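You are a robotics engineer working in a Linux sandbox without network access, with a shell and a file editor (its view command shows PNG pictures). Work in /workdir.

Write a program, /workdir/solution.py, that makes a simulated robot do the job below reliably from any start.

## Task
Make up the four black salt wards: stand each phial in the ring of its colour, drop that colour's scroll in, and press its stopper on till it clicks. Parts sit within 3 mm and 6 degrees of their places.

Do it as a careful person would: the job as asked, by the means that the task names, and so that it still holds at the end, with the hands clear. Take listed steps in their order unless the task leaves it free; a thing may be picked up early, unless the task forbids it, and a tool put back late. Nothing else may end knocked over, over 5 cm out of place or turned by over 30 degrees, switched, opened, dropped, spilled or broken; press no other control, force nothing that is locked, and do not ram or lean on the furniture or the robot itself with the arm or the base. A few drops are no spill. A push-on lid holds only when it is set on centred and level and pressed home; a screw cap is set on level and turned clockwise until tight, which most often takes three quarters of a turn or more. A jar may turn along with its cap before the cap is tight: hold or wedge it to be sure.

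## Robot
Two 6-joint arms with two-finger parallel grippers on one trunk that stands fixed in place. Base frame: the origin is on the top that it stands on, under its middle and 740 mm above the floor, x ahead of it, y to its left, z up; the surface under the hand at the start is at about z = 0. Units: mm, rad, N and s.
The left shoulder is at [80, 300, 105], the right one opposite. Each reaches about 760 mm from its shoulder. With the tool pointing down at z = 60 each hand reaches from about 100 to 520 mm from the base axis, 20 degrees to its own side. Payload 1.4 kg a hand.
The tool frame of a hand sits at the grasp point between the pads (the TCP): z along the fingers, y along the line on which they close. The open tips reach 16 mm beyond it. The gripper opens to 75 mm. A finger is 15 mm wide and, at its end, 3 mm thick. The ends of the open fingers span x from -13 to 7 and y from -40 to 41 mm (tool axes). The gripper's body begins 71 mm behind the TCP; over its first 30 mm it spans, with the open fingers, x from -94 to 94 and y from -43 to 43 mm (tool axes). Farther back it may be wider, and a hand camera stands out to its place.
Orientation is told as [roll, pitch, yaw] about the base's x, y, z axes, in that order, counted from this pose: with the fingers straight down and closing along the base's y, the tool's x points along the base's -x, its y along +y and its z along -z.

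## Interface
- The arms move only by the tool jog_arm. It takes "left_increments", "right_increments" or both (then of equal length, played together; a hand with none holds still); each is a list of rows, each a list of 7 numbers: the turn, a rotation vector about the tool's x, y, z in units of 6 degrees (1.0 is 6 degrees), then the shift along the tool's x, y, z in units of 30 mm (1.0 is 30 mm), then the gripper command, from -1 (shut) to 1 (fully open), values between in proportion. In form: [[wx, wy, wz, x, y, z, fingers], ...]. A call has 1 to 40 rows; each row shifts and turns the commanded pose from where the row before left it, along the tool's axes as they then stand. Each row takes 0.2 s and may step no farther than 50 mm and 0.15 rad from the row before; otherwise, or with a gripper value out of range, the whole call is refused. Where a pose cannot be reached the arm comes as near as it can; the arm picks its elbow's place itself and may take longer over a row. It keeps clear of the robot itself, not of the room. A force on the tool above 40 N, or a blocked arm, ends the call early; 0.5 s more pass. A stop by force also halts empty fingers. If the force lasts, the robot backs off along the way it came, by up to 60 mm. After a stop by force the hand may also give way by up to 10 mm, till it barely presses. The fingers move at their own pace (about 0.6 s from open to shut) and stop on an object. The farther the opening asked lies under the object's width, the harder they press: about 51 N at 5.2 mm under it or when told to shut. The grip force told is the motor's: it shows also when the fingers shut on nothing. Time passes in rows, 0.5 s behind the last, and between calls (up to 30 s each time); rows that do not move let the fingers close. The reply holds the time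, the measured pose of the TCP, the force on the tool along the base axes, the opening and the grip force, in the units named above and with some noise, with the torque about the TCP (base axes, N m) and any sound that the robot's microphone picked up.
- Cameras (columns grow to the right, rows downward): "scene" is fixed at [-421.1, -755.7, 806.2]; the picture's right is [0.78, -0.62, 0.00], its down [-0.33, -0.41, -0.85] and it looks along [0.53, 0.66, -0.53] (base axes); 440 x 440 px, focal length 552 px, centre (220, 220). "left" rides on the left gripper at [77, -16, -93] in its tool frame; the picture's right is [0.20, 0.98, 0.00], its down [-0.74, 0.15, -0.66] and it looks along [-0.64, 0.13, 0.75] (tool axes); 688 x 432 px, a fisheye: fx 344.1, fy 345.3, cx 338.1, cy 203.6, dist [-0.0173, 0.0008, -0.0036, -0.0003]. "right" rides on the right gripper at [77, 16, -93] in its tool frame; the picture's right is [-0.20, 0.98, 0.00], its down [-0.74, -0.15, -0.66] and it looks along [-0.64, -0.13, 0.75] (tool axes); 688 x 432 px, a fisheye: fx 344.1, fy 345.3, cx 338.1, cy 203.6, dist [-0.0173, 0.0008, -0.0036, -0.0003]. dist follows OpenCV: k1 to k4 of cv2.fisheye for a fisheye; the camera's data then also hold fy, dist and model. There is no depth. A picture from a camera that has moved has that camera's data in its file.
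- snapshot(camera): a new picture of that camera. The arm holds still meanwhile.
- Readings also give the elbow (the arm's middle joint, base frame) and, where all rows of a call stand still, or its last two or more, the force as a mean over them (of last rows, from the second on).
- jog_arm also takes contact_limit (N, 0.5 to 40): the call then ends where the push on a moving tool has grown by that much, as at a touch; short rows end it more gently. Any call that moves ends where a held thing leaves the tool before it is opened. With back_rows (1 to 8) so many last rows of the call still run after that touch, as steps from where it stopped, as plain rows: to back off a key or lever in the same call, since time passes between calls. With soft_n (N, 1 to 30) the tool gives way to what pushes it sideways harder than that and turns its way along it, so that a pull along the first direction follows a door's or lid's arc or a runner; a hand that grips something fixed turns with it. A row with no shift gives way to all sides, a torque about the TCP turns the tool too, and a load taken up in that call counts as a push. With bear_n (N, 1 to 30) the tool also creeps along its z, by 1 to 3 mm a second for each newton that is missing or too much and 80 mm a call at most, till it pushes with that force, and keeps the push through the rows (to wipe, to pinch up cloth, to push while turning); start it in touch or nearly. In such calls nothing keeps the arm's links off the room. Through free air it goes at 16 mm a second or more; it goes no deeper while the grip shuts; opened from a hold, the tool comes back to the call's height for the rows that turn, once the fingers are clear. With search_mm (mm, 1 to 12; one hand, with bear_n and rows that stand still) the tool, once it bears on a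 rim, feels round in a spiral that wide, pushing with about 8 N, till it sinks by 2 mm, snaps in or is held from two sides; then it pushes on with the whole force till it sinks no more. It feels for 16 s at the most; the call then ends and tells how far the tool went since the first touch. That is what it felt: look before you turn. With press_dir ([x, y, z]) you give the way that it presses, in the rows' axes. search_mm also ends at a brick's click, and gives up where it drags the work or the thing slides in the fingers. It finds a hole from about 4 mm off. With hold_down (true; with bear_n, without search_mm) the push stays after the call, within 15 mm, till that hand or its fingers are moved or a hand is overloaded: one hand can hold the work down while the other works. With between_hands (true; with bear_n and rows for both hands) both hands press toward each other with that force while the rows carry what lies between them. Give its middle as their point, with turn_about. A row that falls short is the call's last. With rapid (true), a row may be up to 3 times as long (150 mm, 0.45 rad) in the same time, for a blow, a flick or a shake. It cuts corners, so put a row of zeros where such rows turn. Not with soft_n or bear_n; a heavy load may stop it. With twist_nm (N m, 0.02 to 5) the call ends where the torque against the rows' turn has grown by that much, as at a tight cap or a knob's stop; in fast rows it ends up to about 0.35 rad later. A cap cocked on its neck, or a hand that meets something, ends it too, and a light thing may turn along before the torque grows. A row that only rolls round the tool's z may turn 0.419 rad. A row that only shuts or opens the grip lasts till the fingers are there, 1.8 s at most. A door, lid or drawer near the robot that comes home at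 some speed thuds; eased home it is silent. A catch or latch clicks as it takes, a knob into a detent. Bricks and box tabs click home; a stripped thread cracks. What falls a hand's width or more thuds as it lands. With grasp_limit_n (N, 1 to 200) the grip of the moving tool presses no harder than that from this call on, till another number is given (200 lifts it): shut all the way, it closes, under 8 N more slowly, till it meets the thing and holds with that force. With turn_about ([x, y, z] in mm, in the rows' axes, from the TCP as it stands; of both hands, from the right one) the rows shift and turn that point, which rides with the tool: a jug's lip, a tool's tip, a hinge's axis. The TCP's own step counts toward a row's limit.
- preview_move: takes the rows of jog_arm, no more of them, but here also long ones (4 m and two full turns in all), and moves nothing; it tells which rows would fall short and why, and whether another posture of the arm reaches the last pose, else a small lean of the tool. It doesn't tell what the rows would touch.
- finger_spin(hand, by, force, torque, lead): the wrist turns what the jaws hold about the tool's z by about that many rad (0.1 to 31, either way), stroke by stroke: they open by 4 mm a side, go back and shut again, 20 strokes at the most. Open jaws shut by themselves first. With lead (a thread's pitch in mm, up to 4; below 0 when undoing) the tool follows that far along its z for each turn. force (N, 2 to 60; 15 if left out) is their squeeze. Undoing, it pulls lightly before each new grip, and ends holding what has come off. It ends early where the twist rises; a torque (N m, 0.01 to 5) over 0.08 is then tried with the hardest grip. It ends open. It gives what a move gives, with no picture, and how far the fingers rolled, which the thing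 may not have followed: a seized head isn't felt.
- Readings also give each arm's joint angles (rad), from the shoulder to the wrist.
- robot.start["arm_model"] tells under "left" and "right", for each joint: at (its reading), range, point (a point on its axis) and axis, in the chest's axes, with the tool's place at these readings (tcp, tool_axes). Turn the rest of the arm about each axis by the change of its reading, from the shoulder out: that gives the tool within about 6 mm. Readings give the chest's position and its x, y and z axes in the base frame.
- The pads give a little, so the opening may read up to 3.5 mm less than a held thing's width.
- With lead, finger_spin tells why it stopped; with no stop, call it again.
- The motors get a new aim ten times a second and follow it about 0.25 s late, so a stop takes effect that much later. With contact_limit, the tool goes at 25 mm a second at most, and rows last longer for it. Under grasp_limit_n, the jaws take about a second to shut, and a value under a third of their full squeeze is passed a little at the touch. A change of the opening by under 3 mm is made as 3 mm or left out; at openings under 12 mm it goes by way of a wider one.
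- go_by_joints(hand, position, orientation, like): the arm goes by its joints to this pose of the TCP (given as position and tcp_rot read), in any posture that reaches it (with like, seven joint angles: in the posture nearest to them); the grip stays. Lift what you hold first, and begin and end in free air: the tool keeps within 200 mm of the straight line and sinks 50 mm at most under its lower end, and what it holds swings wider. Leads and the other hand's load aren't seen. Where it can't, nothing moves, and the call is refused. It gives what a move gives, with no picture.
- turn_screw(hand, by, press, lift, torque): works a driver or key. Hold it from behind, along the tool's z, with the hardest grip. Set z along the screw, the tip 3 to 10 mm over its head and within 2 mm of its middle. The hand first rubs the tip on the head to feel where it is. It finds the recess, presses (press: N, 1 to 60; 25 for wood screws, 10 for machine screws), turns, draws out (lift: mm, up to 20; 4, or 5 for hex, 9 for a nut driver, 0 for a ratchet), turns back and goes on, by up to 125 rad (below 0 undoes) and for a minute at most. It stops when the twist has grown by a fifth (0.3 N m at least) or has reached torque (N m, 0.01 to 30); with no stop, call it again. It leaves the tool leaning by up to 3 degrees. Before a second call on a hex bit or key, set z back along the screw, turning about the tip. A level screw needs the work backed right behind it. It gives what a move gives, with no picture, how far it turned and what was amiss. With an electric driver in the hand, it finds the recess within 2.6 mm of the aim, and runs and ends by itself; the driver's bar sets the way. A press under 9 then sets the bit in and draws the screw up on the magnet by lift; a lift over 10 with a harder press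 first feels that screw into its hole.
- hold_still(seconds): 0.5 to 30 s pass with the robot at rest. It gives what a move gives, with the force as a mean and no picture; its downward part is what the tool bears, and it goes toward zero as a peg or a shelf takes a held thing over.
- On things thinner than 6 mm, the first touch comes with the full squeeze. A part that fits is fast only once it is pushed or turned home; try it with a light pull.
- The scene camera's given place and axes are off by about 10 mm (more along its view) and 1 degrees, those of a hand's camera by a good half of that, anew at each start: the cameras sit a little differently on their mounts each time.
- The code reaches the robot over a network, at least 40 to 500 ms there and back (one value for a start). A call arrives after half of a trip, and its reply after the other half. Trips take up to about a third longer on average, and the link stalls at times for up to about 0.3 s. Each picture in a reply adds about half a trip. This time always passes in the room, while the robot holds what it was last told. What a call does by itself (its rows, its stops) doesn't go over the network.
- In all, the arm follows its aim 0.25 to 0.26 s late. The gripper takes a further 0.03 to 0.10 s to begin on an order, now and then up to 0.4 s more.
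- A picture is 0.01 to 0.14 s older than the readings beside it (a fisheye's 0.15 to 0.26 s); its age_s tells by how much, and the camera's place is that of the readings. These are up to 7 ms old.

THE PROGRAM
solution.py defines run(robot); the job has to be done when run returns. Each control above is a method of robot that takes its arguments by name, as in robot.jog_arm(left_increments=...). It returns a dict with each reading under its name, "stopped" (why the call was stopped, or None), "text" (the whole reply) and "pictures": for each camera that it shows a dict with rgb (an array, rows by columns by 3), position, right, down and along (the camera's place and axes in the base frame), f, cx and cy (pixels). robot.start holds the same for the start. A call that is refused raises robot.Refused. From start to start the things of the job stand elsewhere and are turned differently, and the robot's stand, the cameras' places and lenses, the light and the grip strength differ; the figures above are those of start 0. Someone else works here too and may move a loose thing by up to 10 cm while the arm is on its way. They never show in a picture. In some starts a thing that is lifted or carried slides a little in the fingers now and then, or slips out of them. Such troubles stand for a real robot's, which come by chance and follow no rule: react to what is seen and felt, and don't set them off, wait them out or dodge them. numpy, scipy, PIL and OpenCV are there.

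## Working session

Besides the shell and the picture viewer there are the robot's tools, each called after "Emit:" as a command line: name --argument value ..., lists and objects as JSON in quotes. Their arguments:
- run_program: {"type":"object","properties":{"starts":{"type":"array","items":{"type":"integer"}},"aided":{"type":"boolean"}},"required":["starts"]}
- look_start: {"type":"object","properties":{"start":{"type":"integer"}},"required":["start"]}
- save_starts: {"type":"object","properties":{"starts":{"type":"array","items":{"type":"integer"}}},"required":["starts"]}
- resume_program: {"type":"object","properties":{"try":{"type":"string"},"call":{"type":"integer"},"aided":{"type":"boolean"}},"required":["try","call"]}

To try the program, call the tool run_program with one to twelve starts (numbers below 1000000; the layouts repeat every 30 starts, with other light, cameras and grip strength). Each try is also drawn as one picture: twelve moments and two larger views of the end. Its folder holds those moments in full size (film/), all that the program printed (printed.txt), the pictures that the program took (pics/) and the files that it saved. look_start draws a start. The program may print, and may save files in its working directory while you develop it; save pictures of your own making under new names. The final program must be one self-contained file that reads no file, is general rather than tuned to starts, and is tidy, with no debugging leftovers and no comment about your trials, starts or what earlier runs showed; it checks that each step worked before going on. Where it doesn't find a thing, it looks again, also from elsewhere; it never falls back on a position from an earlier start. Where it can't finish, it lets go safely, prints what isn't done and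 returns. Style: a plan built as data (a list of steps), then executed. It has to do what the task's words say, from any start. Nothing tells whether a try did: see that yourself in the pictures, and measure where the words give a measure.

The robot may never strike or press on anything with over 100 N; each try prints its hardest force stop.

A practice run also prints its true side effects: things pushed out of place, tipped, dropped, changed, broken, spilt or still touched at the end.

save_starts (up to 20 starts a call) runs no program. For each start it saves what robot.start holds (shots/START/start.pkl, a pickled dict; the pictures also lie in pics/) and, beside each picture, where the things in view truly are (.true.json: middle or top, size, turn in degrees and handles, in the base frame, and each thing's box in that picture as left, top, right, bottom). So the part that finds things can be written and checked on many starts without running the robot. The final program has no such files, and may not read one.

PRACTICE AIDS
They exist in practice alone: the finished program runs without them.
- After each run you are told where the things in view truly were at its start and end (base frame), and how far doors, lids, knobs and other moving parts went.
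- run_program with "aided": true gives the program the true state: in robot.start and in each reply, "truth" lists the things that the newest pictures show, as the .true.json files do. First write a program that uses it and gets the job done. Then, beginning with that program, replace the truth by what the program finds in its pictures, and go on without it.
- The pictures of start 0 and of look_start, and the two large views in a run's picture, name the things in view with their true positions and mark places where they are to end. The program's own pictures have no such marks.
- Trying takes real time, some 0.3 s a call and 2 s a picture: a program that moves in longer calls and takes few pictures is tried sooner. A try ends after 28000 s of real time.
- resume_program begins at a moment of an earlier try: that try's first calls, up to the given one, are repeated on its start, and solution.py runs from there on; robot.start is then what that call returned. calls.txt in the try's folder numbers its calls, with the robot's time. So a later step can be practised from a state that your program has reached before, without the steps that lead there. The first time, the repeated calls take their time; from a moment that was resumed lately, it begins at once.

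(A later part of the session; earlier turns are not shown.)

```bash
cd /workdir && wc -l src/*.py && cat exp/e2.py
```

```text
   20 src/a_head.py
  135 src/b_geom.py
   65 src/c_camera.py
  118 src/d_things.py
  197 src/e_view.py
  144 src/f_model.py
  197 src/g_world.py
  131 src/h_space.py
   93 src/i_arm.py
  169 src/j_plan.py
  178 src/k_job.py
   16 src/z_run.py
 1463 total
def run(robot):
    robot=Recorder(robot); rng=np.random.default_rng(0); out=[]
    try:
        a=Arm(robot,'left'); a.follow(a.joint_line([a.q,a.polar(0,338,170,12)])); q0=a.polar(-40,440,150,20); a.follow(a.joint_line([a.q,q0]))
        F=np.array([0.22,0.4,0.33,0.2,0.25,0.25])*DEG
        def go(qs): a.send(a.chain.forward(np.array(qs))[0])
        def wait(t): a.note(robot.hold_still(seconds=t))
        for name in ('plain','lead','kick','dither1','dither2','ramp','shake'):
            for k in range(10):
                q=q0+rng.uniform(-.4,.4,6)*DEG; before=a.q; d=np.sign(q-a.q)
                seq={'plain':[0,0],'lead':[1,1],'kick':[3,0,0],'dither1':[4,-3.5,3,-2.5,2,-1.5,1,0],'dither2':[3,3,-2.2,-2.2,1.6,1.6,-1,-1,0],'ramp':[-5,-5,-4,-3,-2,-1,0,0],'shake':[3,-3,3,-3,2,-2,0]}[name]
                if name=='ramp': d=np.array([1,1,1,-1,1,1])
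                go([q+s*d*F for s in seq]); r=[a.q]
                wait(.5); r.append(a.q); wait(2); r.append(a.q)
                out.append((name,before,q,d,np.array(r)))
    finally:
        _pickle.dump(out,open('out.pkl','wb'))
```

```bash
cd /workdir && cat src/a_head.py src/b_geom.py src/c_camera.py src/d_things.py
```

```text
"""Make up the four black salt wards.

The hand cameras survey the table, and the same pictures calibrate the arms. Each step of the plan then
looks for its part, picks it, sets it in its place and checks the outcome.
"""
import itertools
from dataclasses import dataclass, replace
from functools import cached_property

import cv2
import numpy as np
from scipy import sparse
from scipy.optimize import least_squares
from scipy.spatial import cKDTree
from scipy.spatial.transform import Rotation

HANDS = ("left", "right")
COLOURS = ("red", "green", "blue", "yellow")
UP = np.array([0.0, 0.0, 1.0])
DEG = np.pi / 180
# ---------------------------------------------------------------- geometry

def unit(v):
    return v / np.linalg.norm(v, axis=-1, keepdims=True)


def wrap(angle):
    return (angle + np.pi) % (2 * np.pi) - np.pi


def skew(v):
    return np.cross(np.eye(3), np.asarray(v, float)[..., None, :])


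def turn(vector):
    """Rotation matrices of rotation vectors."""
    k = skew(vector)
    angle = np.linalg.norm(vector, axis=-1)[..., None, None] + 1e-12
    return np.eye(3) + np.sin(angle) / angle * k + (1 - np.cos(angle)) / angle ** 2 * (k @ k)


def rotvec(matrix):
    return Rotation.from_matrix(matrix).as_rotvec()


def frame(rotation=np.eye(3), position=np.zeros(3)):
    """Homogeneous poses of rotations and positions."""
    rotation, position = np.asarray(rotation), np.asarray(position)
    pose = np.zeros(np.broadcast_shapes(rotation.shape[:-2], position.shape[:-1]) + (4, 4))
    pose[..., :3, :3], pose[..., :3, 3], pose[..., 3, 3] = rotation, position, 1
    return pose


def apply(pose, points):
    return points @ np.swapaxes(pose[..., :3, :3], -1, -2) + (pose[..., None, :3, 3] if pose.ndim > 2 else pose[:3, 3])


def shifted(pose, by):
    return frame(position=by) @ pose


def across(axis):
    """Two unit vectors at right angles to each other and to the axis."""
    x, y, z = axis
    p, q, r = (z, 0, -x) if abs(y) < 0.9 else (0, -z, y)
    return np.array([[p, q, r], [y * r - z * q, z * p - x * r, x * q - y * p]]) / (p * p + q * q + r * r) ** 0.5


def bearing(angle):
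    return np.stack([np.cos(angle), np.sin(angle), np.zeros_like(angle)], -1)


def angle_about(axis, start, end):
    sine = (np.cross(start, end) * axis).sum(-1)
    return np.arctan2(sine, (start * end).sum(-1) - (start * axis).sum(-1) * (end * axis).sum(-1))


def align(start, end):
    """The least rotation that takes one direction into another."""
    normal = np.cross(start, end)
    return turn(normal * np.arctan2(np.linalg.norm(normal), start @ end) / (np.linalg.norm(normal) + 1e-12))


def attitude(heading, lean, axis=UP):
    """Tool axes for fingers that point down the axis, face the heading about it and lean forward."""
    heading, lean = np.asarray(heading, float)[..., None], np.asarray(lean, float)[..., None]
    about = np.column_stack([*across(axis), axis])
    return about @ turn(heading * UP) @ turn(lean * [0, -1, 0]) @ np.diag([-1.0, 1, -1])


class Chain:
    """An arm's nominal kinematics: a waist, three parallel pitch joints and a two-joint wrist."""

    MASSES = np.array([0.0, 1.4, 1.0, 0.45, 0.4, 0.7])

    def __init__(self, model, chest):
        self.used = [i for i, axis in enumerate(model["axis"]) if any(axis)]
        self.home = np.array(model["at"])[self.used]
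        self.limits = np.array(model["range"])[self.used]
        self.points = np.array(model["point"])[self.used] + chest
        self.axes = unit(np.array(model["axis"])[self.used])
        self.tcp = frame(turn(rotvec(np.transpose(model["tool_axes"]))), np.add(model["tcp"], chest))
        self.wrist = self.points[4] + self.axes[4] * (self.axes[4] @ (self.points[5] - self.points[4]))
        self.base = self.points[0] * [1, 1, 0]
        upper, fore = np.diff(self.points[1:4], axis=0)
        straight = self.home[2] + angle_about(self.axes[2], fore, upper)
        self.limits[2, 0] = max(self.limits[2, 0], straight + 12 * DEG)

    def forward(self, q):
        """Tool poses, joint points and joint axes at these joint angles."""
        turns = turn((q - self.home)[..., None] * self.axes)
        steps = frame(turns, self.points - np.einsum("...ij,...j->...i", turns, self.points))
        links = np.stack(list(itertools.accumulate(np.moveaxis(steps, -3, 0), np.matmul)), -3)
        points = np.einsum("...ij,...j->...i", links[..., :3, :3], self.points) + links[..., :3, 3]
        return links[..., 5, :, :] @ self.tcp, points, np.einsum("...ij,...j->...i", links[..., :3, :3], self.axes)

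    def inverse(self, poses):
        """Joint angles (elbow up) for an array of tool poses; NaN beyond the reach."""
        motion = poses @ np.linalg.inv(self.tcp)
        normal = self.axes[1]
        outward = np.cross(normal, UP)
        wrist = motion[:, :3, :3] @ self.wrist + motion[:, :3, 3] - self.base
        waist = angle_about(self.axes[0], outward, wrist)
        rest = turn(-waist[:, None] * self.axes[0]) @ motion[:, :3, :3]
        cross_axis = np.cross(normal, rest @ self.axes[5]) * np.sign(np.cross(normal, self.axes[5]) @ self.axes[4])
        pitch = angle_about(normal, self.axes[4], cross_axis)
        rest = turn(-pitch[:, None] * normal) @ rest
        side = angle_about(self.axes[4], self.axes[5], rest @ self.axes[5])
        rest = turn(-side[:, None] * self.axes[4]) @ rest
        roll = angle_about(self.axes[5], self.axes[4], rest @ self.axes[4])
        shoulder, elbow, tip, hub = (np.vstack([self.points[1:4], self.wrist]) - self.base) @ (outward + 1j * UP)
        upper, fore = elbow - shoulder, tip - elbow
        span = np.hypot(wrist[:, 0], wrist[:, 1]) + 1j * wrist[:, 2] + (tip - hub) * np.exp(-1j * pitch) - shoulder
        cosine = (abs(upper) ** 2 + abs(span) ** 2 - abs(fore) ** 2) / (2 * abs(upper) * abs(span))
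        with np.errstate(invalid="ignore"):
            raised = abs(upper) * unit(span[:, None])[:, 0] * np.exp(1j * np.arccos(cosine))
            first, second = np.angle(upper / raised), np.angle(fore / (span - raised))
        return wrap(self.home + np.column_stack([waist, first, second - first, pitch - second, side, roll]))

    def slack(self, q):
        """How far the joints are from their nearest stop (rad); below zero where there is no solution."""
        return np.nan_to_num(np.minimum(q - self.limits[:, 0], self.limits[:, 1] - q).min(-1), nan=-1)

    def gravity(self, q):
        """Rough torques (N m) that the arm's own weight puts on its joints."""
        tool, points, axes = self.forward(q)
        ends = np.concatenate([points[..., 1:, :], tool[..., None, :3, 3]], -2)
        centres = (points + ends) / 2
        centres[..., 5, :] = tool[..., :3, :3] @ [-40, 0, -90] + tool[..., :3, 3]
        moments = np.cumsum((self.MASSES[:, None] * centres)[..., ::-1, :], -2)[..., ::-1, :]
        levers = moments - np.cumsum(self.MASSES[::-1])[::-1, None] * points
        return (np.cross(levers, -9.81e-3 * UP) * axes).sum(-1)

    def azimuth(self, point):
        return np.arctan2(point[..., 1] - self.base[1], point[..., 0] - self.base[0])
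# ---------------------------------------------------------------- pictures

def paint(rgb, colour):
    """A score that is above zero where the pixels have this colour."""
    level = np.log(rgb + np.float32(6))
    a, b = level[..., 0] - level[..., 1], level[..., 1] - level[..., 2]
    if colour == "red":
        return np.minimum(a - 0.7 * b - 0.3, 3 * (b + 0.12))
    if colour == "green":
        return np.minimum(-a - 0.15, b)
    if colour == "blue":
        return np.minimum(-b - 0.8 * a - 0.2, 2 * (-b - 0.05))
    if colour == "yellow":
        glare = np.clip(0.5 * (level[..., 1] - 5.2), 0, 0.15)
        return np.minimum(b - 0.5 * a - 0.52 + glare, 3 * (0.65 - a)) - 3 * np.maximum(-a - 0.08, 0)
    if colour == "white":
        return level[..., 2] - 4.8
    return 4.6 - level.max(-1)


def normals(outline, inside):
    """Unit normals of short pieces of outline (n, 2 ends, 2), pointing away from the inside."""
    normal = unit((outline[:, 1] - outline[:, 0])[:, ::-1] * [1, -1] + 1e-9)
    return normal * np.sign(((outline[:, 0] - inside) * normal).sum(1))[:, None]


def edges(image, pixels, normal, colour, span):
    """Where the colour ends along each normal, within the span; also tells which edges are there."""
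    steps = np.arange(-span - 3, span + 3.01, 0.5)
    places = np.float32(pixels[:, None] + steps[:, None] * normal[:, None])
    profile = np.float32(cv2.remap(image, places[..., 0], places[..., 1], cv2.INTER_LINEAR))
    score = paint(profile, colour)
    inner, outer = (score[:, 2:-10] + score[:, 4:-8]) / 2, (score[:, 8:-4] + score[:, 10:-2]) / 2
    contrast = np.clip(inner, -0.5, 0.35) - np.clip(outer, -0.15, 0.8) + 0.2 * (inner - outer)
    contrast *= np.exp(-0.3 * (steps[6:-6] / span) ** 2)
    rows, best = np.arange(len(pixels)), contrast.argmax(1)
    piece = profile[rows[:, None], best[:, None] + np.arange(13)]
    beyond = piece[:, 10:12].mean(1)
    step = piece[:, 1:3].mean(1) - beyond
    share = ((piece - beyond[:, None]) * step[:, None]).sum(2) / ((step ** 2).sum(1) + 1e-6)[:, None]
    offset = steps[best + 6] + (np.clip(share[:, 2:11], 0, 1).sum(1) - 4.5) / 2
    found = (contrast[rows, best] > 0.15) & (inner[rows, best] > -0.1)
    found &= (places.min((1, 2)) > 1) & (places.max(1) < np.array(image.shape[1::-1]) - 2).all(1)
    return pixels + offset[:, None] * normal, found


class Lens:
    """A fisheye lens."""

    def __init__(self, picture):
        self.focal = np.array([picture["f"], picture["fy"]])
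        self.centre = np.array([picture["cx"], picture["cy"]])
        self.stretch = np.r_[picture["dist"][::-1], 1]

    def project(self, points):
        radius = np.hypot(points[..., 0], points[..., 1]) + 1e-9
        angle = np.minimum(np.arctan2(radius, points[..., 2]), 1.5)
        return self.centre + self.focal * points[..., :2] * (angle * np.polyval(self.stretch, angle ** 2) / radius)[..., None]

    def rays(self, pixels):
        flat = (pixels - self.centre) / self.focal
        angle = radius = np.linalg.norm(flat, axis=-1, keepdims=True) + 1e-9
        for _ in range(5):
            angle = radius / np.polyval(self.stretch, angle ** 2)
        return np.concatenate([flat * np.sin(angle) / radius, np.cos(angle)], -1)
# ---------------------------------------------------------------- the parts

@dataclass
class Patch:
    """A coloured convex piece of a round part, as (radius, height) pairs; its core hides some of it."""
    profile: list
    core: list = None
    white: bool = False


BODIES = {
    "ring": [(21.8, 0)],
    "phial": [(12.6, -50), (12.6, 50)],
    "scroll": [(7.6, -17.2), (7.6, 17.2)],
    "stopper": [(8.5, -14), (13.2, -6), (13.2, 6), (9, 8.2), (4, 9)],
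}
PATCHES = {
    "ring": [Patch([(21.8, 0)], [(14.4, 0.01)])],
    "phial": [Patch([(12.54, -16.4), (12.54, 4)], [(12.54, 4.01)]),
              Patch([(12.72, 46), (12.72, 50)], [(10.3, 50.01)], white=True)],
    "scroll": [Patch([(7.54, -17.2), (7.54, 17.2)])],
    "stopper": [Patch(BODIES["stopper"][1:], [(9.7, -6.01), (8.5, -14)])],
}
HOLDER = np.array([224.0, 68, 32])
BOARDS = {"phial board": np.array([290.0, 240, 18]), "stopper board": np.array([290.0, 150, 18])}
LEAFLET, LEAFLET_LEAN = np.array([40.0, 430, 282]), 20 * DEG
BOARD_TOP, BOARD_SEAT, HOLDER_SEAT = 18.0, 4.0, 6.0
FLOORS = {"ring": [HOLDER[2]], "phial": [BOARD_SEAT, HOLDER_SEAT, 0], "scroll": [0, BOARD_TOP], "stopper": [0, BOARD_TOP]}
TILTS = {"ring": [], "phial": [], "scroll": [90], "stopper": [63, 90, 131, 180]}
SHIFTED = np.array([20, 20, 0.4, 0.01, 0.01, 0.01])
CIRCLE = bearing(np.arange(40) * 2 * np.pi / 40)[:, :2]

# One finger in the tool frame, y counted from its pad: the edges that the hand camera sees, and its bulk.
FINGER_OUTLINE = np.array([[-32.8, 1, -15], [-5.4, 0, 15.6], [6.3, 0.1, 16], [6.3, 2.8, 16], [6.3, 7.6, -11.3],
                           [6.3, 17.5, -35]])
FINGER_BULK = np.vstack([FINGER_OUTLINE[1:4], [[7, 29, -60], [7, 0, -60], [-72, 0, -60], [-72, 20, -60]]])
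PAD = np.array([0, 0, 7.0])


def rest_height(kind, axis):
    """How far a part's centre lies above its lowest point."""
    return max(radius * max(1 - axis[2] ** 2, 0) ** 0.5 - height * axis[2] for radius, height in BODIES[kind])


def outline(eye, centre, axis, profile):
    """The corners of a round convex body's outline as seen from the eye."""
    circle = CIRCLE @ across(axis)
    points = np.concatenate([centre + height * axis + radius * circle for radius, height in profile])
    look, rays = unit(centre - eye), points - eye
    flat = rays @ across(look).T / (rays @ look)[:, None]
    return points[cv2.convexHull(np.float32(flat * 1000), returnPoints=False)[:, 0]]


def subdivide(line, counts):
    """Evenly spread points on each piece of a polyline, each with a second point just behind it."""
    counts = np.maximum(np.asarray(counts, int), 1)
    piece = np.repeat(np.arange(len(counts)), counts)
    share = (np.arange(len(piece)) - (np.cumsum(counts) - counts)[piece] + 0.5) / counts[piece]
    return line[piece, None] + (share[:, None] + [0, 0.01])[..., None] * (line[piece + 1] - line[piece])[:, None]


class Thing:
    """A part in one resting place: its centre and axis, and what was assumed about them beforehand."""

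    def __init__(self, kind, colour, centre, axis=UP, spread=None):
        self.kind, self.colour = kind, colour
        self.state = self.expected = np.r_[centre, axis]
        level = [0.4, 0.01, 0.01, 0.01] if abs(axis[2]) > 0.99 else [1, 0.15, 0.15, 0.06]
        self.spread = np.array([20, 20, *level] if spread is None else spread, float)

    @classmethod
    def resting(cls, kind, colour, place, floor, axis=UP):
        return cls(kind, colour, [place[0], place[1], floor + rest_height(kind, axis)], axis)

    def __str__(self):
        return f"{self.colour} {self.kind}"

    @property
    def key(self):
        return self.kind, self.colour

    @property
    def centre(self):
        return self.state[:3]

    @property
    def axis(self):
        return unit(self.state[3:])

    @property
    def upright(self):
        return self.axis[2] > np.cos(12 * DEG)

    def carried(self, motion):
        return Thing(self.kind, self.colour, apply(motion, self.centre), motion[:3, :3] @ self.axis, self.spread)

    @property
    def floor(self):
        return self.centre[2] - rest_height(self.kind, self.axis)

    def in_line(self, thing, eye):
        return unit(self.centre - eye) @ unit(thing.centre - eye) > 0.75

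    def hides(self, thing, eye):
        nearer = np.linalg.norm(self.centre - eye) < np.linalg.norm(thing.centre - eye)
        return self.kind != "ring" and nearer and self.in_line(thing, eye)

    def silhouette(self, eye):
        return outline(eye, self.centre, self.axis, BODIES[self.kind])

    def shapes(self, eye, patch):
        """The outline of a patch and, if it lies in front, that of its core."""
        shapes = [outline(eye, self.centre, self.axis, patch.profile)]
        if patch.core:
            height = patch.core[0][1]
            if ((eye - self.centre) @ self.axis - height) * (height - np.mean([h for _, h in patch.profile])) > 0:
                shapes.append(outline(eye, self.centre, self.axis, patch.core))
        return shapes
```

```bash
cd /workdir && cat src/e_view.py src/f_model.py
```

```text
# ---------------------------------------------------------------- seeing parts in one picture

def fill(canvas, pixels, value):
    cv2.fillPoly(canvas, [np.int32(np.round(pixels * 16))], value, cv2.LINE_8, 4)


def joined(mask, reach):
    """The mask with its narrow gaps closed."""
    disc = cv2.getStructuringElement(cv2.MORPH_ELLIPSE, (2 * round(reach) + 1,) * 2)
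    return cv2.morphologyEx(np.uint8(mask), cv2.MORPH_CLOSE, disc) > 0


def sample(image, pixels):
    """The image at these pixels, and zero outside it."""
    column, row = np.moveaxis(np.int32(np.round(pixels)), -1, 0)
    inside = (column >= 0) & (column < image.shape[1]) & (row >= 0) & (row < image.shape[0])
    return image[row * inside, column * inside] * inside


@dataclass
class Sighting:
    """A part's centre and axis in a camera's frame; the weight turns a misfit into standard deviations."""
    view: "View"
    thing: Thing
    state: np.ndarray
    weight: np.ndarray
    quality: float
    misfit: float = 0.0


class View:
    """A hand camera's picture and the arm's state when it was taken."""

    def __init__(self, picture, arm):
        self.image, self.lens, self.arm = picture["rgb"], Lens(picture), arm
        self.q, self.ways, self.width, self.load = arm.q, arm.ways, arm.width, arm.load
        self.slack, self.masks = np.zeros(6), {}
        self.place()

    def place(self):
        self.pose = self.arm.true_tool(self.q, self.ways, self.slack) @ self.arm.mount

    @property
    def eye(self):
        return self.pose[:3, 3]

    def pixels(self, points):
        return self.lens.project((points - self.eye) @ self.pose[:3, :3])

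    def rays(self, pixels):
        return self.lens.rays(pixels) @ self.pose[:3, :3].T

    def mask(self, colour):
        if colour not in self.masks:
            smooth = cv2.GaussianBlur(self.image, (0, 0), 0.7)
            self.masks[colour] = (paint(smooth, colour) > 0) & (smooth.max(-1) > 24)
            if colour == "yellow":
                self.masks[colour] &= cv2.dilate(np.uint8(self.mask("green")), np.ones((7, 7), np.uint8)) == 0
        return self.masks[colour]

    def blobs(self, colour):
        """The middles and areas of the patches of this colour."""
        _, _, stats, middles = cv2.connectedComponentsWithStats(np.uint8(joined(self.mask(colour), 4)))
        return [(middle, area) for middle, area in zip(middles[1:], stats[1:, 4]) if area > 60]

    def on_paper(self, pixel, area):
        """Whether the surroundings of a patch are white or grey, not wood."""
        around = np.float32([sample(self.image[..., k], pixel + CIRCLE * (area ** 0.5 + 4)) for k in (0, 2)])
        return np.median((around[0] - around[1]) / (around[0] + 1)) < 0.2

    def uncovered(self, sides, load=None):
        """The pixels that these fingers and the load leave free."""
        canvas = np.zeros(self.image.shape[:2], np.uint8)
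        cv2.circle(canvas, np.int32(self.lens.centre), 335, 1, -1)
        for shape in self.arm.shadows(self.lens, self.width, sides, load):
            fill(canvas, shape, 0)
        return cv2.erode(canvas, np.ones((5, 5), np.uint8))

    @cached_property
    def open(self):
        return self.uncovered((1, -1), self.load)

    def clear(self, thing, others, canvas=None):
        """The pixels where nothing covers the thing or could be taken for it."""
        canvas = self.open.copy() if canvas is None else canvas
        for other in others:
            if other.hides(thing, self.eye):
                fill(canvas, self.pixels(other.silhouette(self.eye)), 0)
            elif other.colour == thing.colour and other.in_line(thing, self.eye):
                shapes = [self.pixels(shape) for shape in other.shapes(self.eye, PATCHES[other.kind][0])]
                cv2.fillPoly(canvas, [np.int32(np.round(shape)) for shape in shapes], 0)
        return canvas

    def render(self, thing, patch, margin=8):
        """The pixels round a patch, and which of them it should colour."""
        shapes = [self.pixels(shape) for shape in thing.shapes(self.eye, patch)]
        corner = np.floor(shapes[0].min(0)) - margin
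        width, height = np.int32(np.minimum(shapes[0].max(0) + margin - corner, 400))
        canvas = np.zeros((height, width), np.uint8)
        for shape, value in zip(shapes, (1, 0)):
            fill(canvas, shape - corner, value)
        return corner + np.stack(np.meshgrid(np.arange(width), np.arange(height)), -1), canvas > 0

    def overlap(self, thing, clear):
        """How well the thing's colour matches the picture, what share of it is in view, and how far off it seems."""
        if unit(thing.centre - self.eye) @ self.pose[:3, 2] < 0.5:
            return 0.0, 0.0, np.zeros(3)
        pixels, drawn = self.render(thing, PATCHES[thing.kind][0])
        open_to_view = sample(clear, pixels) > 0
        seen = np.uint8(sample(self.mask(thing.colour), pixels))
        if thing.kind == "scroll" and (seen & drawn).any():
            fill(seen, cv2.convexHull(cv2.findNonZero(seen & drawn))[:, 0], 1)
        seen = joined(seen, 700 / np.linalg.norm(thing.centre - self.eye))
        shown, seen = drawn & open_to_view, seen & open_to_view
        share = shown.sum() / max(drawn.sum(), 1)
        if not shown.any() or not seen.any():
            return 0.0, share, np.zeros(3)
        rays = self.rays(np.array([pixels[seen].mean(0), pixels[shown].mean(0)]))
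        spots = rays / np.minimum(rays[:, 2:], -0.1) * (thing.centre[2] - self.eye[2])
        return (shown & seen).sum() / (shown | seen).sum(), share, spots[0] - spots[1]

    def contour(self, thing, patch, clear):
        """Points on a patch's visible outline, their pixels and the normals there."""
        around, drawn = self.render(thing, patch)
        found = []
        for shape, sign in zip(thing.shapes(self.eye, patch), (1, -1)):
            line = np.vstack([shape, shape[:1]])
            lengths = np.linalg.norm(np.diff(self.pixels(line), axis=0), axis=1)
            pieces = subdivide(line, lengths / 2.5)
            ends = self.pixels(pieces)
            points, pixels = pieces[:, 0], ends[:, 0]
            normal = sign * normals(ends, pixels.mean(0))
            keep = sample(drawn, pixels - normal - around[0, 0]) & ~sample(drawn, pixels + 2 * normal - around[0, 0])
            keep &= (sample(clear, pixels + 2 * normal) & sample(clear, pixels - 2 * normal)) > 0
            if sign < 0:
                sideways = across(thing.axis)
                keep &= unit((points - thing.centre) @ sideways.T) @ unit(sideways @ (self.eye - thing.centre)) > 0.3
            found.append(np.column_stack([points, pixels, normal])[keep])
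        return np.split(np.vstack(found), [3, 5], 1)

    def measure(self, thing, clear, spans=(6, 3, 2), doubt=(3, 3, 3, 0.05, 0.05)):
        """Fit the thing's outline to the picture's edges; None if they aren't there."""
        fit, moved = thing, np.zeros(5)
        sideways = across(thing.axis)
        for span in spans:
            rows, gaps, wanted = [], [], 0
            for number, patch in enumerate(PATCHES[thing.kind]):
                points, pixels, normal = self.contour(fit, patch, clear)
                if len(points) < 8:
                    continue
                ends, found = edges(self.image, pixels, normal, "white" if patch.white else thing.colour, span)
                slope = np.column_stack([((self.pixels(points + step) - pixels) * normal).sum(1) for step in np.eye(3) / 10]) * 10
                tilt = ((points - fit.centre) @ fit.axis)[:, None] * (slope @ sideways.T)
                tilt -= (points - fit.centre) @ sideways.T * (slope @ fit.axis)[:, None]
                rows.append(np.column_stack([slope, tilt, np.tile(np.eye(2)[number], (len(points), 1))])[found])
                gaps.append(((ends - pixels) * normal).sum(1)[found])
                wanted += len(points)
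            if sum(map(len, gaps)) < max(14, 0.35 * wanted):
                return None
            rows, gaps = np.vstack(rows), np.concatenate(gaps)
            prior, step = np.r_[doubt, 0.25, 0.25] ** -2.0, np.zeros(7)
            for scale in np.geomspace(span, span / 4, 5):
                weights = 1 / (1 + ((gaps - rows @ step) / scale) ** 2) ** 2 / 0.5 ** 2
                information, pull = rows.T * weights @ rows, rows.T @ (weights * gaps)
                step = np.linalg.solve(information + np.diag(prior), pull - prior * np.r_[moved, 0, 0])
            moved += step[:5]
            last, fit = fit, Thing(thing.kind, thing.colour, fit.centre + step[:3], unit(fit.axis + step[3:5] @ sideways))
        quality = (abs(gaps - rows @ step) < 0.7).sum() / max(wanted, 30)
        if quality < 0.45:
            return None
        covariance = np.linalg.inv(information + np.diag(np.array([40, 40, 40, 0.6, 0.6, 0.25, 0.25]) ** -2))
        step = covariance @ pull
        whiten = np.linalg.inv(np.linalg.cholesky(covariance[:5, :5] + np.diag([0.1, 0.1, 0.1, 0.005, 0.005]) ** 2))
        axes = self.pose[:3, :3]
        state = np.r_[(last.centre + step[:3] - self.eye) @ axes, (last.axis + step[3:5] @ sideways) @ axes]
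        return Sighting(self, thing, state, np.hstack([whiten[:, :3] @ axes, whiten[:, 3:] @ sideways @ axes]), quality)

    def find_load(self):
        """The load's pose in the tool frame as this picture shows it, or None if it isn't in the hand."""
        load, mount = self.load, self.arm.mount
        tool, clear = self.pose @ np.linalg.inv(mount), self.uncovered([np.sign(mount[1, 3])])
        for slid in (False, True):
            guess = load
            if slid:
                slides = itertools.product(np.arange(-9, 10, 3), np.arange(-15, 16, 3), np.arange(-40, 41, 5) * DEG)
                guesses = [load.carried(frame(turn([0, a, 0]), PAD + [x, 0, z]) @ frame(position=-PAD)) for x, z, a in slides]
                guess = max(guesses, key=lambda guess: self.overlap(guess.carried(tool), clear)[0])
            sighting = self.measure(guess.carried(tool), clear, (7, 3, 2), (2, 2, 2, 0.05, 0.05))
            if sighting and self.overlap(guess.carried(tool), clear)[0] > 0.4:
                weight = sighting.weight @ np.kron(np.eye(2), mount[:3, :3].T)
                gap = sighting.weight @ (sighting.state - guess.carried(np.linalg.inv(mount)).state)
                spread = np.array([6, 0.4, 6, 0.2, 0.01, 0.2] if slid else [1.2, 0.4, 1.2, 0.02, 0.01, 0.02])
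                step = np.linalg.solve(weight.T @ weight + np.diag(spread ** -2), weight.T @ gap)
                log("   load", slid, round(sighting.quality, 2), step.round(2), np.linalg.norm(np.r_[weight @ step - gap, step / spread]).round(1), "raw", (apply(mount, sighting.state[:3]) - guess.centre).round(1), (mount[:3, :3] @ sighting.state[3:] - guess.axis).round(3))  # DBG
                if slid or np.linalg.norm(np.r_[weight @ step - gap, step / spread]) < 6:
                    return Thing(*load.key, guess.centre + step[:3], unit(guess.axis + step[3:]))
        return None
# ---------------------------------------------------------------- where an arm truly is

class ArmModel:
    """An arm's readings, and the errors that lie between them and the true pose of its tool."""

    # Rows: joint offsets, sag per N m, play, and shift and turn of the base and of the tool (mm and degrees).
    UNITS = np.where((np.arange(5)[:, None] > 2) & (np.arange(6) < 3), 1, DEG)
    USUAL = UNITS * [[0, 0.3, 0, 0.3, 0, 0], [0, 0, 0, 0.6, 0.3, 0], [-0.15, 0, 0, 0, 0, 0],
                     [1, 0, 1, 0, -0.9, 0], [0, 0.3, 0, 0, 0, 0]]
    DOUBT = UNITS * [[1, 1, 1.5, 4, 2.5, 2.5], [0.01, 0.15, 0.2, 0.5, 0.5, 0.1], [0.07, 0.04, 0.04, 0.08, 0.08, 0.08],
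                     [1.5, 1.5, 2, 0.3, 0.6, 0.1], [0.6, 0.6, 0.6, 0.4, 0.4, 0.4]]
    SLACK = np.array([0.08, 0.05, 0.05, 0.08, 0.1, 0.1]) * DEG

    def __init__(self, hand, start):
        self.hand = hand
        self.chain = Chain(start["arm_model"][hand], np.array(start["chest position"]))
        self.errors = self.USUAL
        self.ready = self.chain.inverse(frame(attitude(0, 0), self.chain.base + [338, 0, 120])[None])[0]
        self.ready_torques, self.ready_tcp = self.chain.gravity(self.ready), self.chain.forward(self.ready)[0][:3, 3]
        self.q, self.ways, self.load = self.chain.home, np.zeros(6), None
        self.note(start)
        self.told_mount = self.mount = np.linalg.inv(self.reading) @ self.camera_reading(start["pictures"][hand])

    @staticmethod
    def camera_reading(picture):
        axes = np.column_stack([picture["right"], picture["down"], picture["along"]])
        return frame(turn(rotvec(axes)), picture["position"])

    def note(self, reply):
        """Take in the readings of a reply."""
        axes = Rotation.from_euler("xyz", reply[f"{self.hand}_tcp_rot"]).as_matrix() * [-1, 1, -1]
        self.reading = frame(axes, reply[f"{self.hand}_position"])
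        self.width = reply[f"{self.hand}_gripper_width"]
        self.reply = reply  # DBG
        q = self.chain.inverse(self.reading[None])[0]
        q = q if np.isfinite(q).all() else np.array(reply[f"{self.hand}_joint angles"])[self.chain.used]
        self.q, self.ways = q, np.clip(self.ways + (q - self.q) / (0.15 * DEG), -1, 1)

    def footing(self, errors):
        """The true pose of the arm's base, given that the tool's position reads about right in the ready pose."""
        offset, sag, _, base, _ = errors
        tilt, tcp = turn(base[3:]), self.chain.forward(self.ready + offset + sag * self.ready_torques)[0][:3, 3]
        return frame(tilt, base[:3] + self.ready_tcp - tilt @ tcp)

    def true_tool(self, q, ways, slack=0, errors=None, torques=None):
        offset, sag, play, _, tool = errors = self.errors if errors is None else errors
        torques = self.chain.gravity(q) if torques is None else torques
        poses = self.chain.forward(q + offset + sag * torques + play * ways + slack)[0]
        return self.footing(errors) @ poses @ frame(turn(tool[3:]), tool[:3])

    def joints_for(self, poses, ways=0, slack=0):
        """The joint readings at which the tool truly has these poses; NaN beyond the reach."""
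        offset, sag, play, _, tool = self.errors
        flange = np.linalg.inv(frame(turn(tool[3:]), tool[:3]))
        q = self.chain.inverse(np.linalg.inv(self.footing(self.errors)) @ poses @ flange)
        q = q - offset - play * ways - slack
        return q - sag * self.chain.gravity(q - sag * self.chain.gravity(q))

    def shadows(self, lens, width, sides, load):
        """The outlines of the fingers, their rail and their load in this hand's pictures."""
        bodies = [(FINGER_BULK + [0, width / 2, 0]) * [1, side, 1] for side in sides]
        bodies += [np.array(list(itertools.product((-94, 0), (-45, 45), (-63, -75))))]
        bodies += [load.silhouette(self.mount[:3, 3])] if load else []
        camera = np.linalg.inv(self.mount)
        return [cv2.convexHull(np.float32(lens.project(apply(camera, body))))[:, 0] for body in bodies]

    def find_fingers(self, views):
        """Correct the camera's mount, so that the open fingers fall where these pictures show them."""
        image, lens = np.mean([np.float32(view.image) for view in views], 0), views[0].lens
        image *= 170 / np.median(image.max(-1))
        pieces = subdivide(FINGER_OUTLINE, [24, 6, 2, 14, 14]) + [0, views[0].width / 2, 0]
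        pieces = np.stack([pieces, pieces * [1, -1, 1]])

        def mount(change):
            return frame(turn(change[3:]) @ self.told_mount[:3, :3], self.told_mount[:3, 3] + change[:3])

        def seen(change, points=pieces[:, :, 0].reshape(-1, 3)):
            return lens.project(apply(np.linalg.inv(mount(change)), points))

        normal = np.vstack([normals(ends, ends[:, 0].mean(0)) for ends in seen(np.zeros(6), pieces)])
        shifts = np.array(list(itertools.product(np.arange(-20, 21, 2.0), repeat=3)))
        trials = seen(np.zeros(6), pieces[:, :, 0].reshape(-1, 3) - shifts[:, None])
        level = np.log(cv2.GaussianBlur(image.max(-1), (0, 0), 2) + 6)
        contrast = np.clip(sample(level, trials + 4 * normal) - sample(level, trials - 4 * normal), -0.5, 0.7)
        change = np.r_[shifts[contrast.mean(1).argmax()], 0, 0, 0]
        doubt = np.array([6, 6, 6, 0.4 * DEG, 0.4 * DEG, 0.4 * DEG])
        for span in (7, 3, 2):
            ends, found = edges(image, seen(change), normal, "dark", span)
            change = least_squares(lambda c: np.r_[((seen(c) - ends) * normal).sum(1)[found] / 0.5, c / doubt],
                                   change, loss="soft_l1", x_scale=doubt).x
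        self.mount = mount(change)
        return (abs(((seen(change) - ends) * normal).sum(1))[found] < 0.6).sum() > 0.6 * len(found)


def adjust(arms, sightings, rounds=2, tolerance=4.0):
    """Fit the arms' errors, each picture's slack and the parts' poses to all sightings at once."""
    views = list(dict.fromkeys(s.view for s in sightings))
    things = list(dict.fromkeys(s.thing for s in sightings))
    in_view = np.array([views.index(s.view) for s in sightings])
    of_thing = np.array([things.index(s.thing) for s in sightings])
    of_arm = np.array([arms.index(view.arm) for view in views])
    states, weights = np.array([s.state for s in sightings]), np.array([s.weight for s in sightings])
    q, ways = np.array([view.q for view in views]), np.array([view.ways for view in views])
    torques = np.array([view.arm.chain.gravity(view.q) for view in views])

    def cameras(errors, slack):
        poses = np.empty((len(views), 4, 4))
        for number, arm in enumerate(arms):
            own = of_arm == number
            poses[own] = arm.true_tool(q[own], ways[own], slack[own], errors[number].reshape(5, 6), torques[own]) @ arm.mount
        return poses

    def misfits(errors, slack, parts):
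        poses, part = cameras(errors, slack)[in_view], parts[of_thing]
        local = np.stack([part[:, :3] - poses[:, :3, 3], unit(part[:, 3:])], 1) @ poses[:, :3, :3]
        return np.einsum("nij,nj->ni", weights, local.reshape(-1, 6) - states)

    blocks = [np.array([arm.errors.ravel() for arm in arms]), np.array([view.slack for view in views]),
              np.array([thing.state for thing in things])]
    starts = np.cumsum([0] + [block.size for block in blocks])
    expected = np.r_[np.tile(ArmModel.USUAL.ravel(), len(arms)), np.zeros(blocks[1].size),
                     np.ravel([thing.expected for thing in things])]
    prior = np.r_[np.tile(ArmModel.DOUBT.ravel(), len(arms)), np.tile(ArmModel.SLACK, len(views)),
                  np.ravel([thing.spread for thing in things])] ** -2
    columns = np.hstack([start + owner[:, None] * block.shape[1] + np.arange(block.shape[1])
                         for start, owner, block in zip(starts, (of_arm[in_view], in_view, of_thing), blocks)])
    for _ in range(rounds):
        misfit = misfits(*blocks)
        slopes = np.stack([misfits(*blocks[:k], block + 1e-5 * nudge, *blocks[k + 1:]) - misfit
                           for k, block in enumerate(blocks) for nudge in np.eye(block.shape[1])], -1) * 1e5
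        trust = 1 / np.sqrt(1 + (misfit ** 2).sum(1, keepdims=True) / tolerance ** 2)
        jacobian = sparse.csr_matrix(((slopes * trust[..., None]).ravel(), np.repeat(columns, 5, 0).ravel(),
                                      np.arange(misfit.size + 1) * columns.shape[1]), (misfit.size, starts[3]))
        pull = jacobian.T @ (misfit * trust).ravel() + prior * (np.concatenate(blocks, None) - expected)
        step = np.linalg.solve((jacobian.T @ jacobian).toarray() + np.diag(prior), pull)
        blocks = [block - step[start:start + block.size].reshape(block.shape) for start, block in zip(starts, blocks)]
    for arm, errors in zip(arms, blocks[0]):
        arm.errors = errors.reshape(5, 6)
    for view, slack, pose in zip(views, blocks[1], cameras(*blocks[:2])):
        view.slack, view.pose = slack, pose
    for thing, state in zip(things, blocks[2]):
        thing.state = state
    for sighting, misfit in zip(sightings, misfits(*blocks)):
        sighting.misfit = np.linalg.norm(misfit)
```

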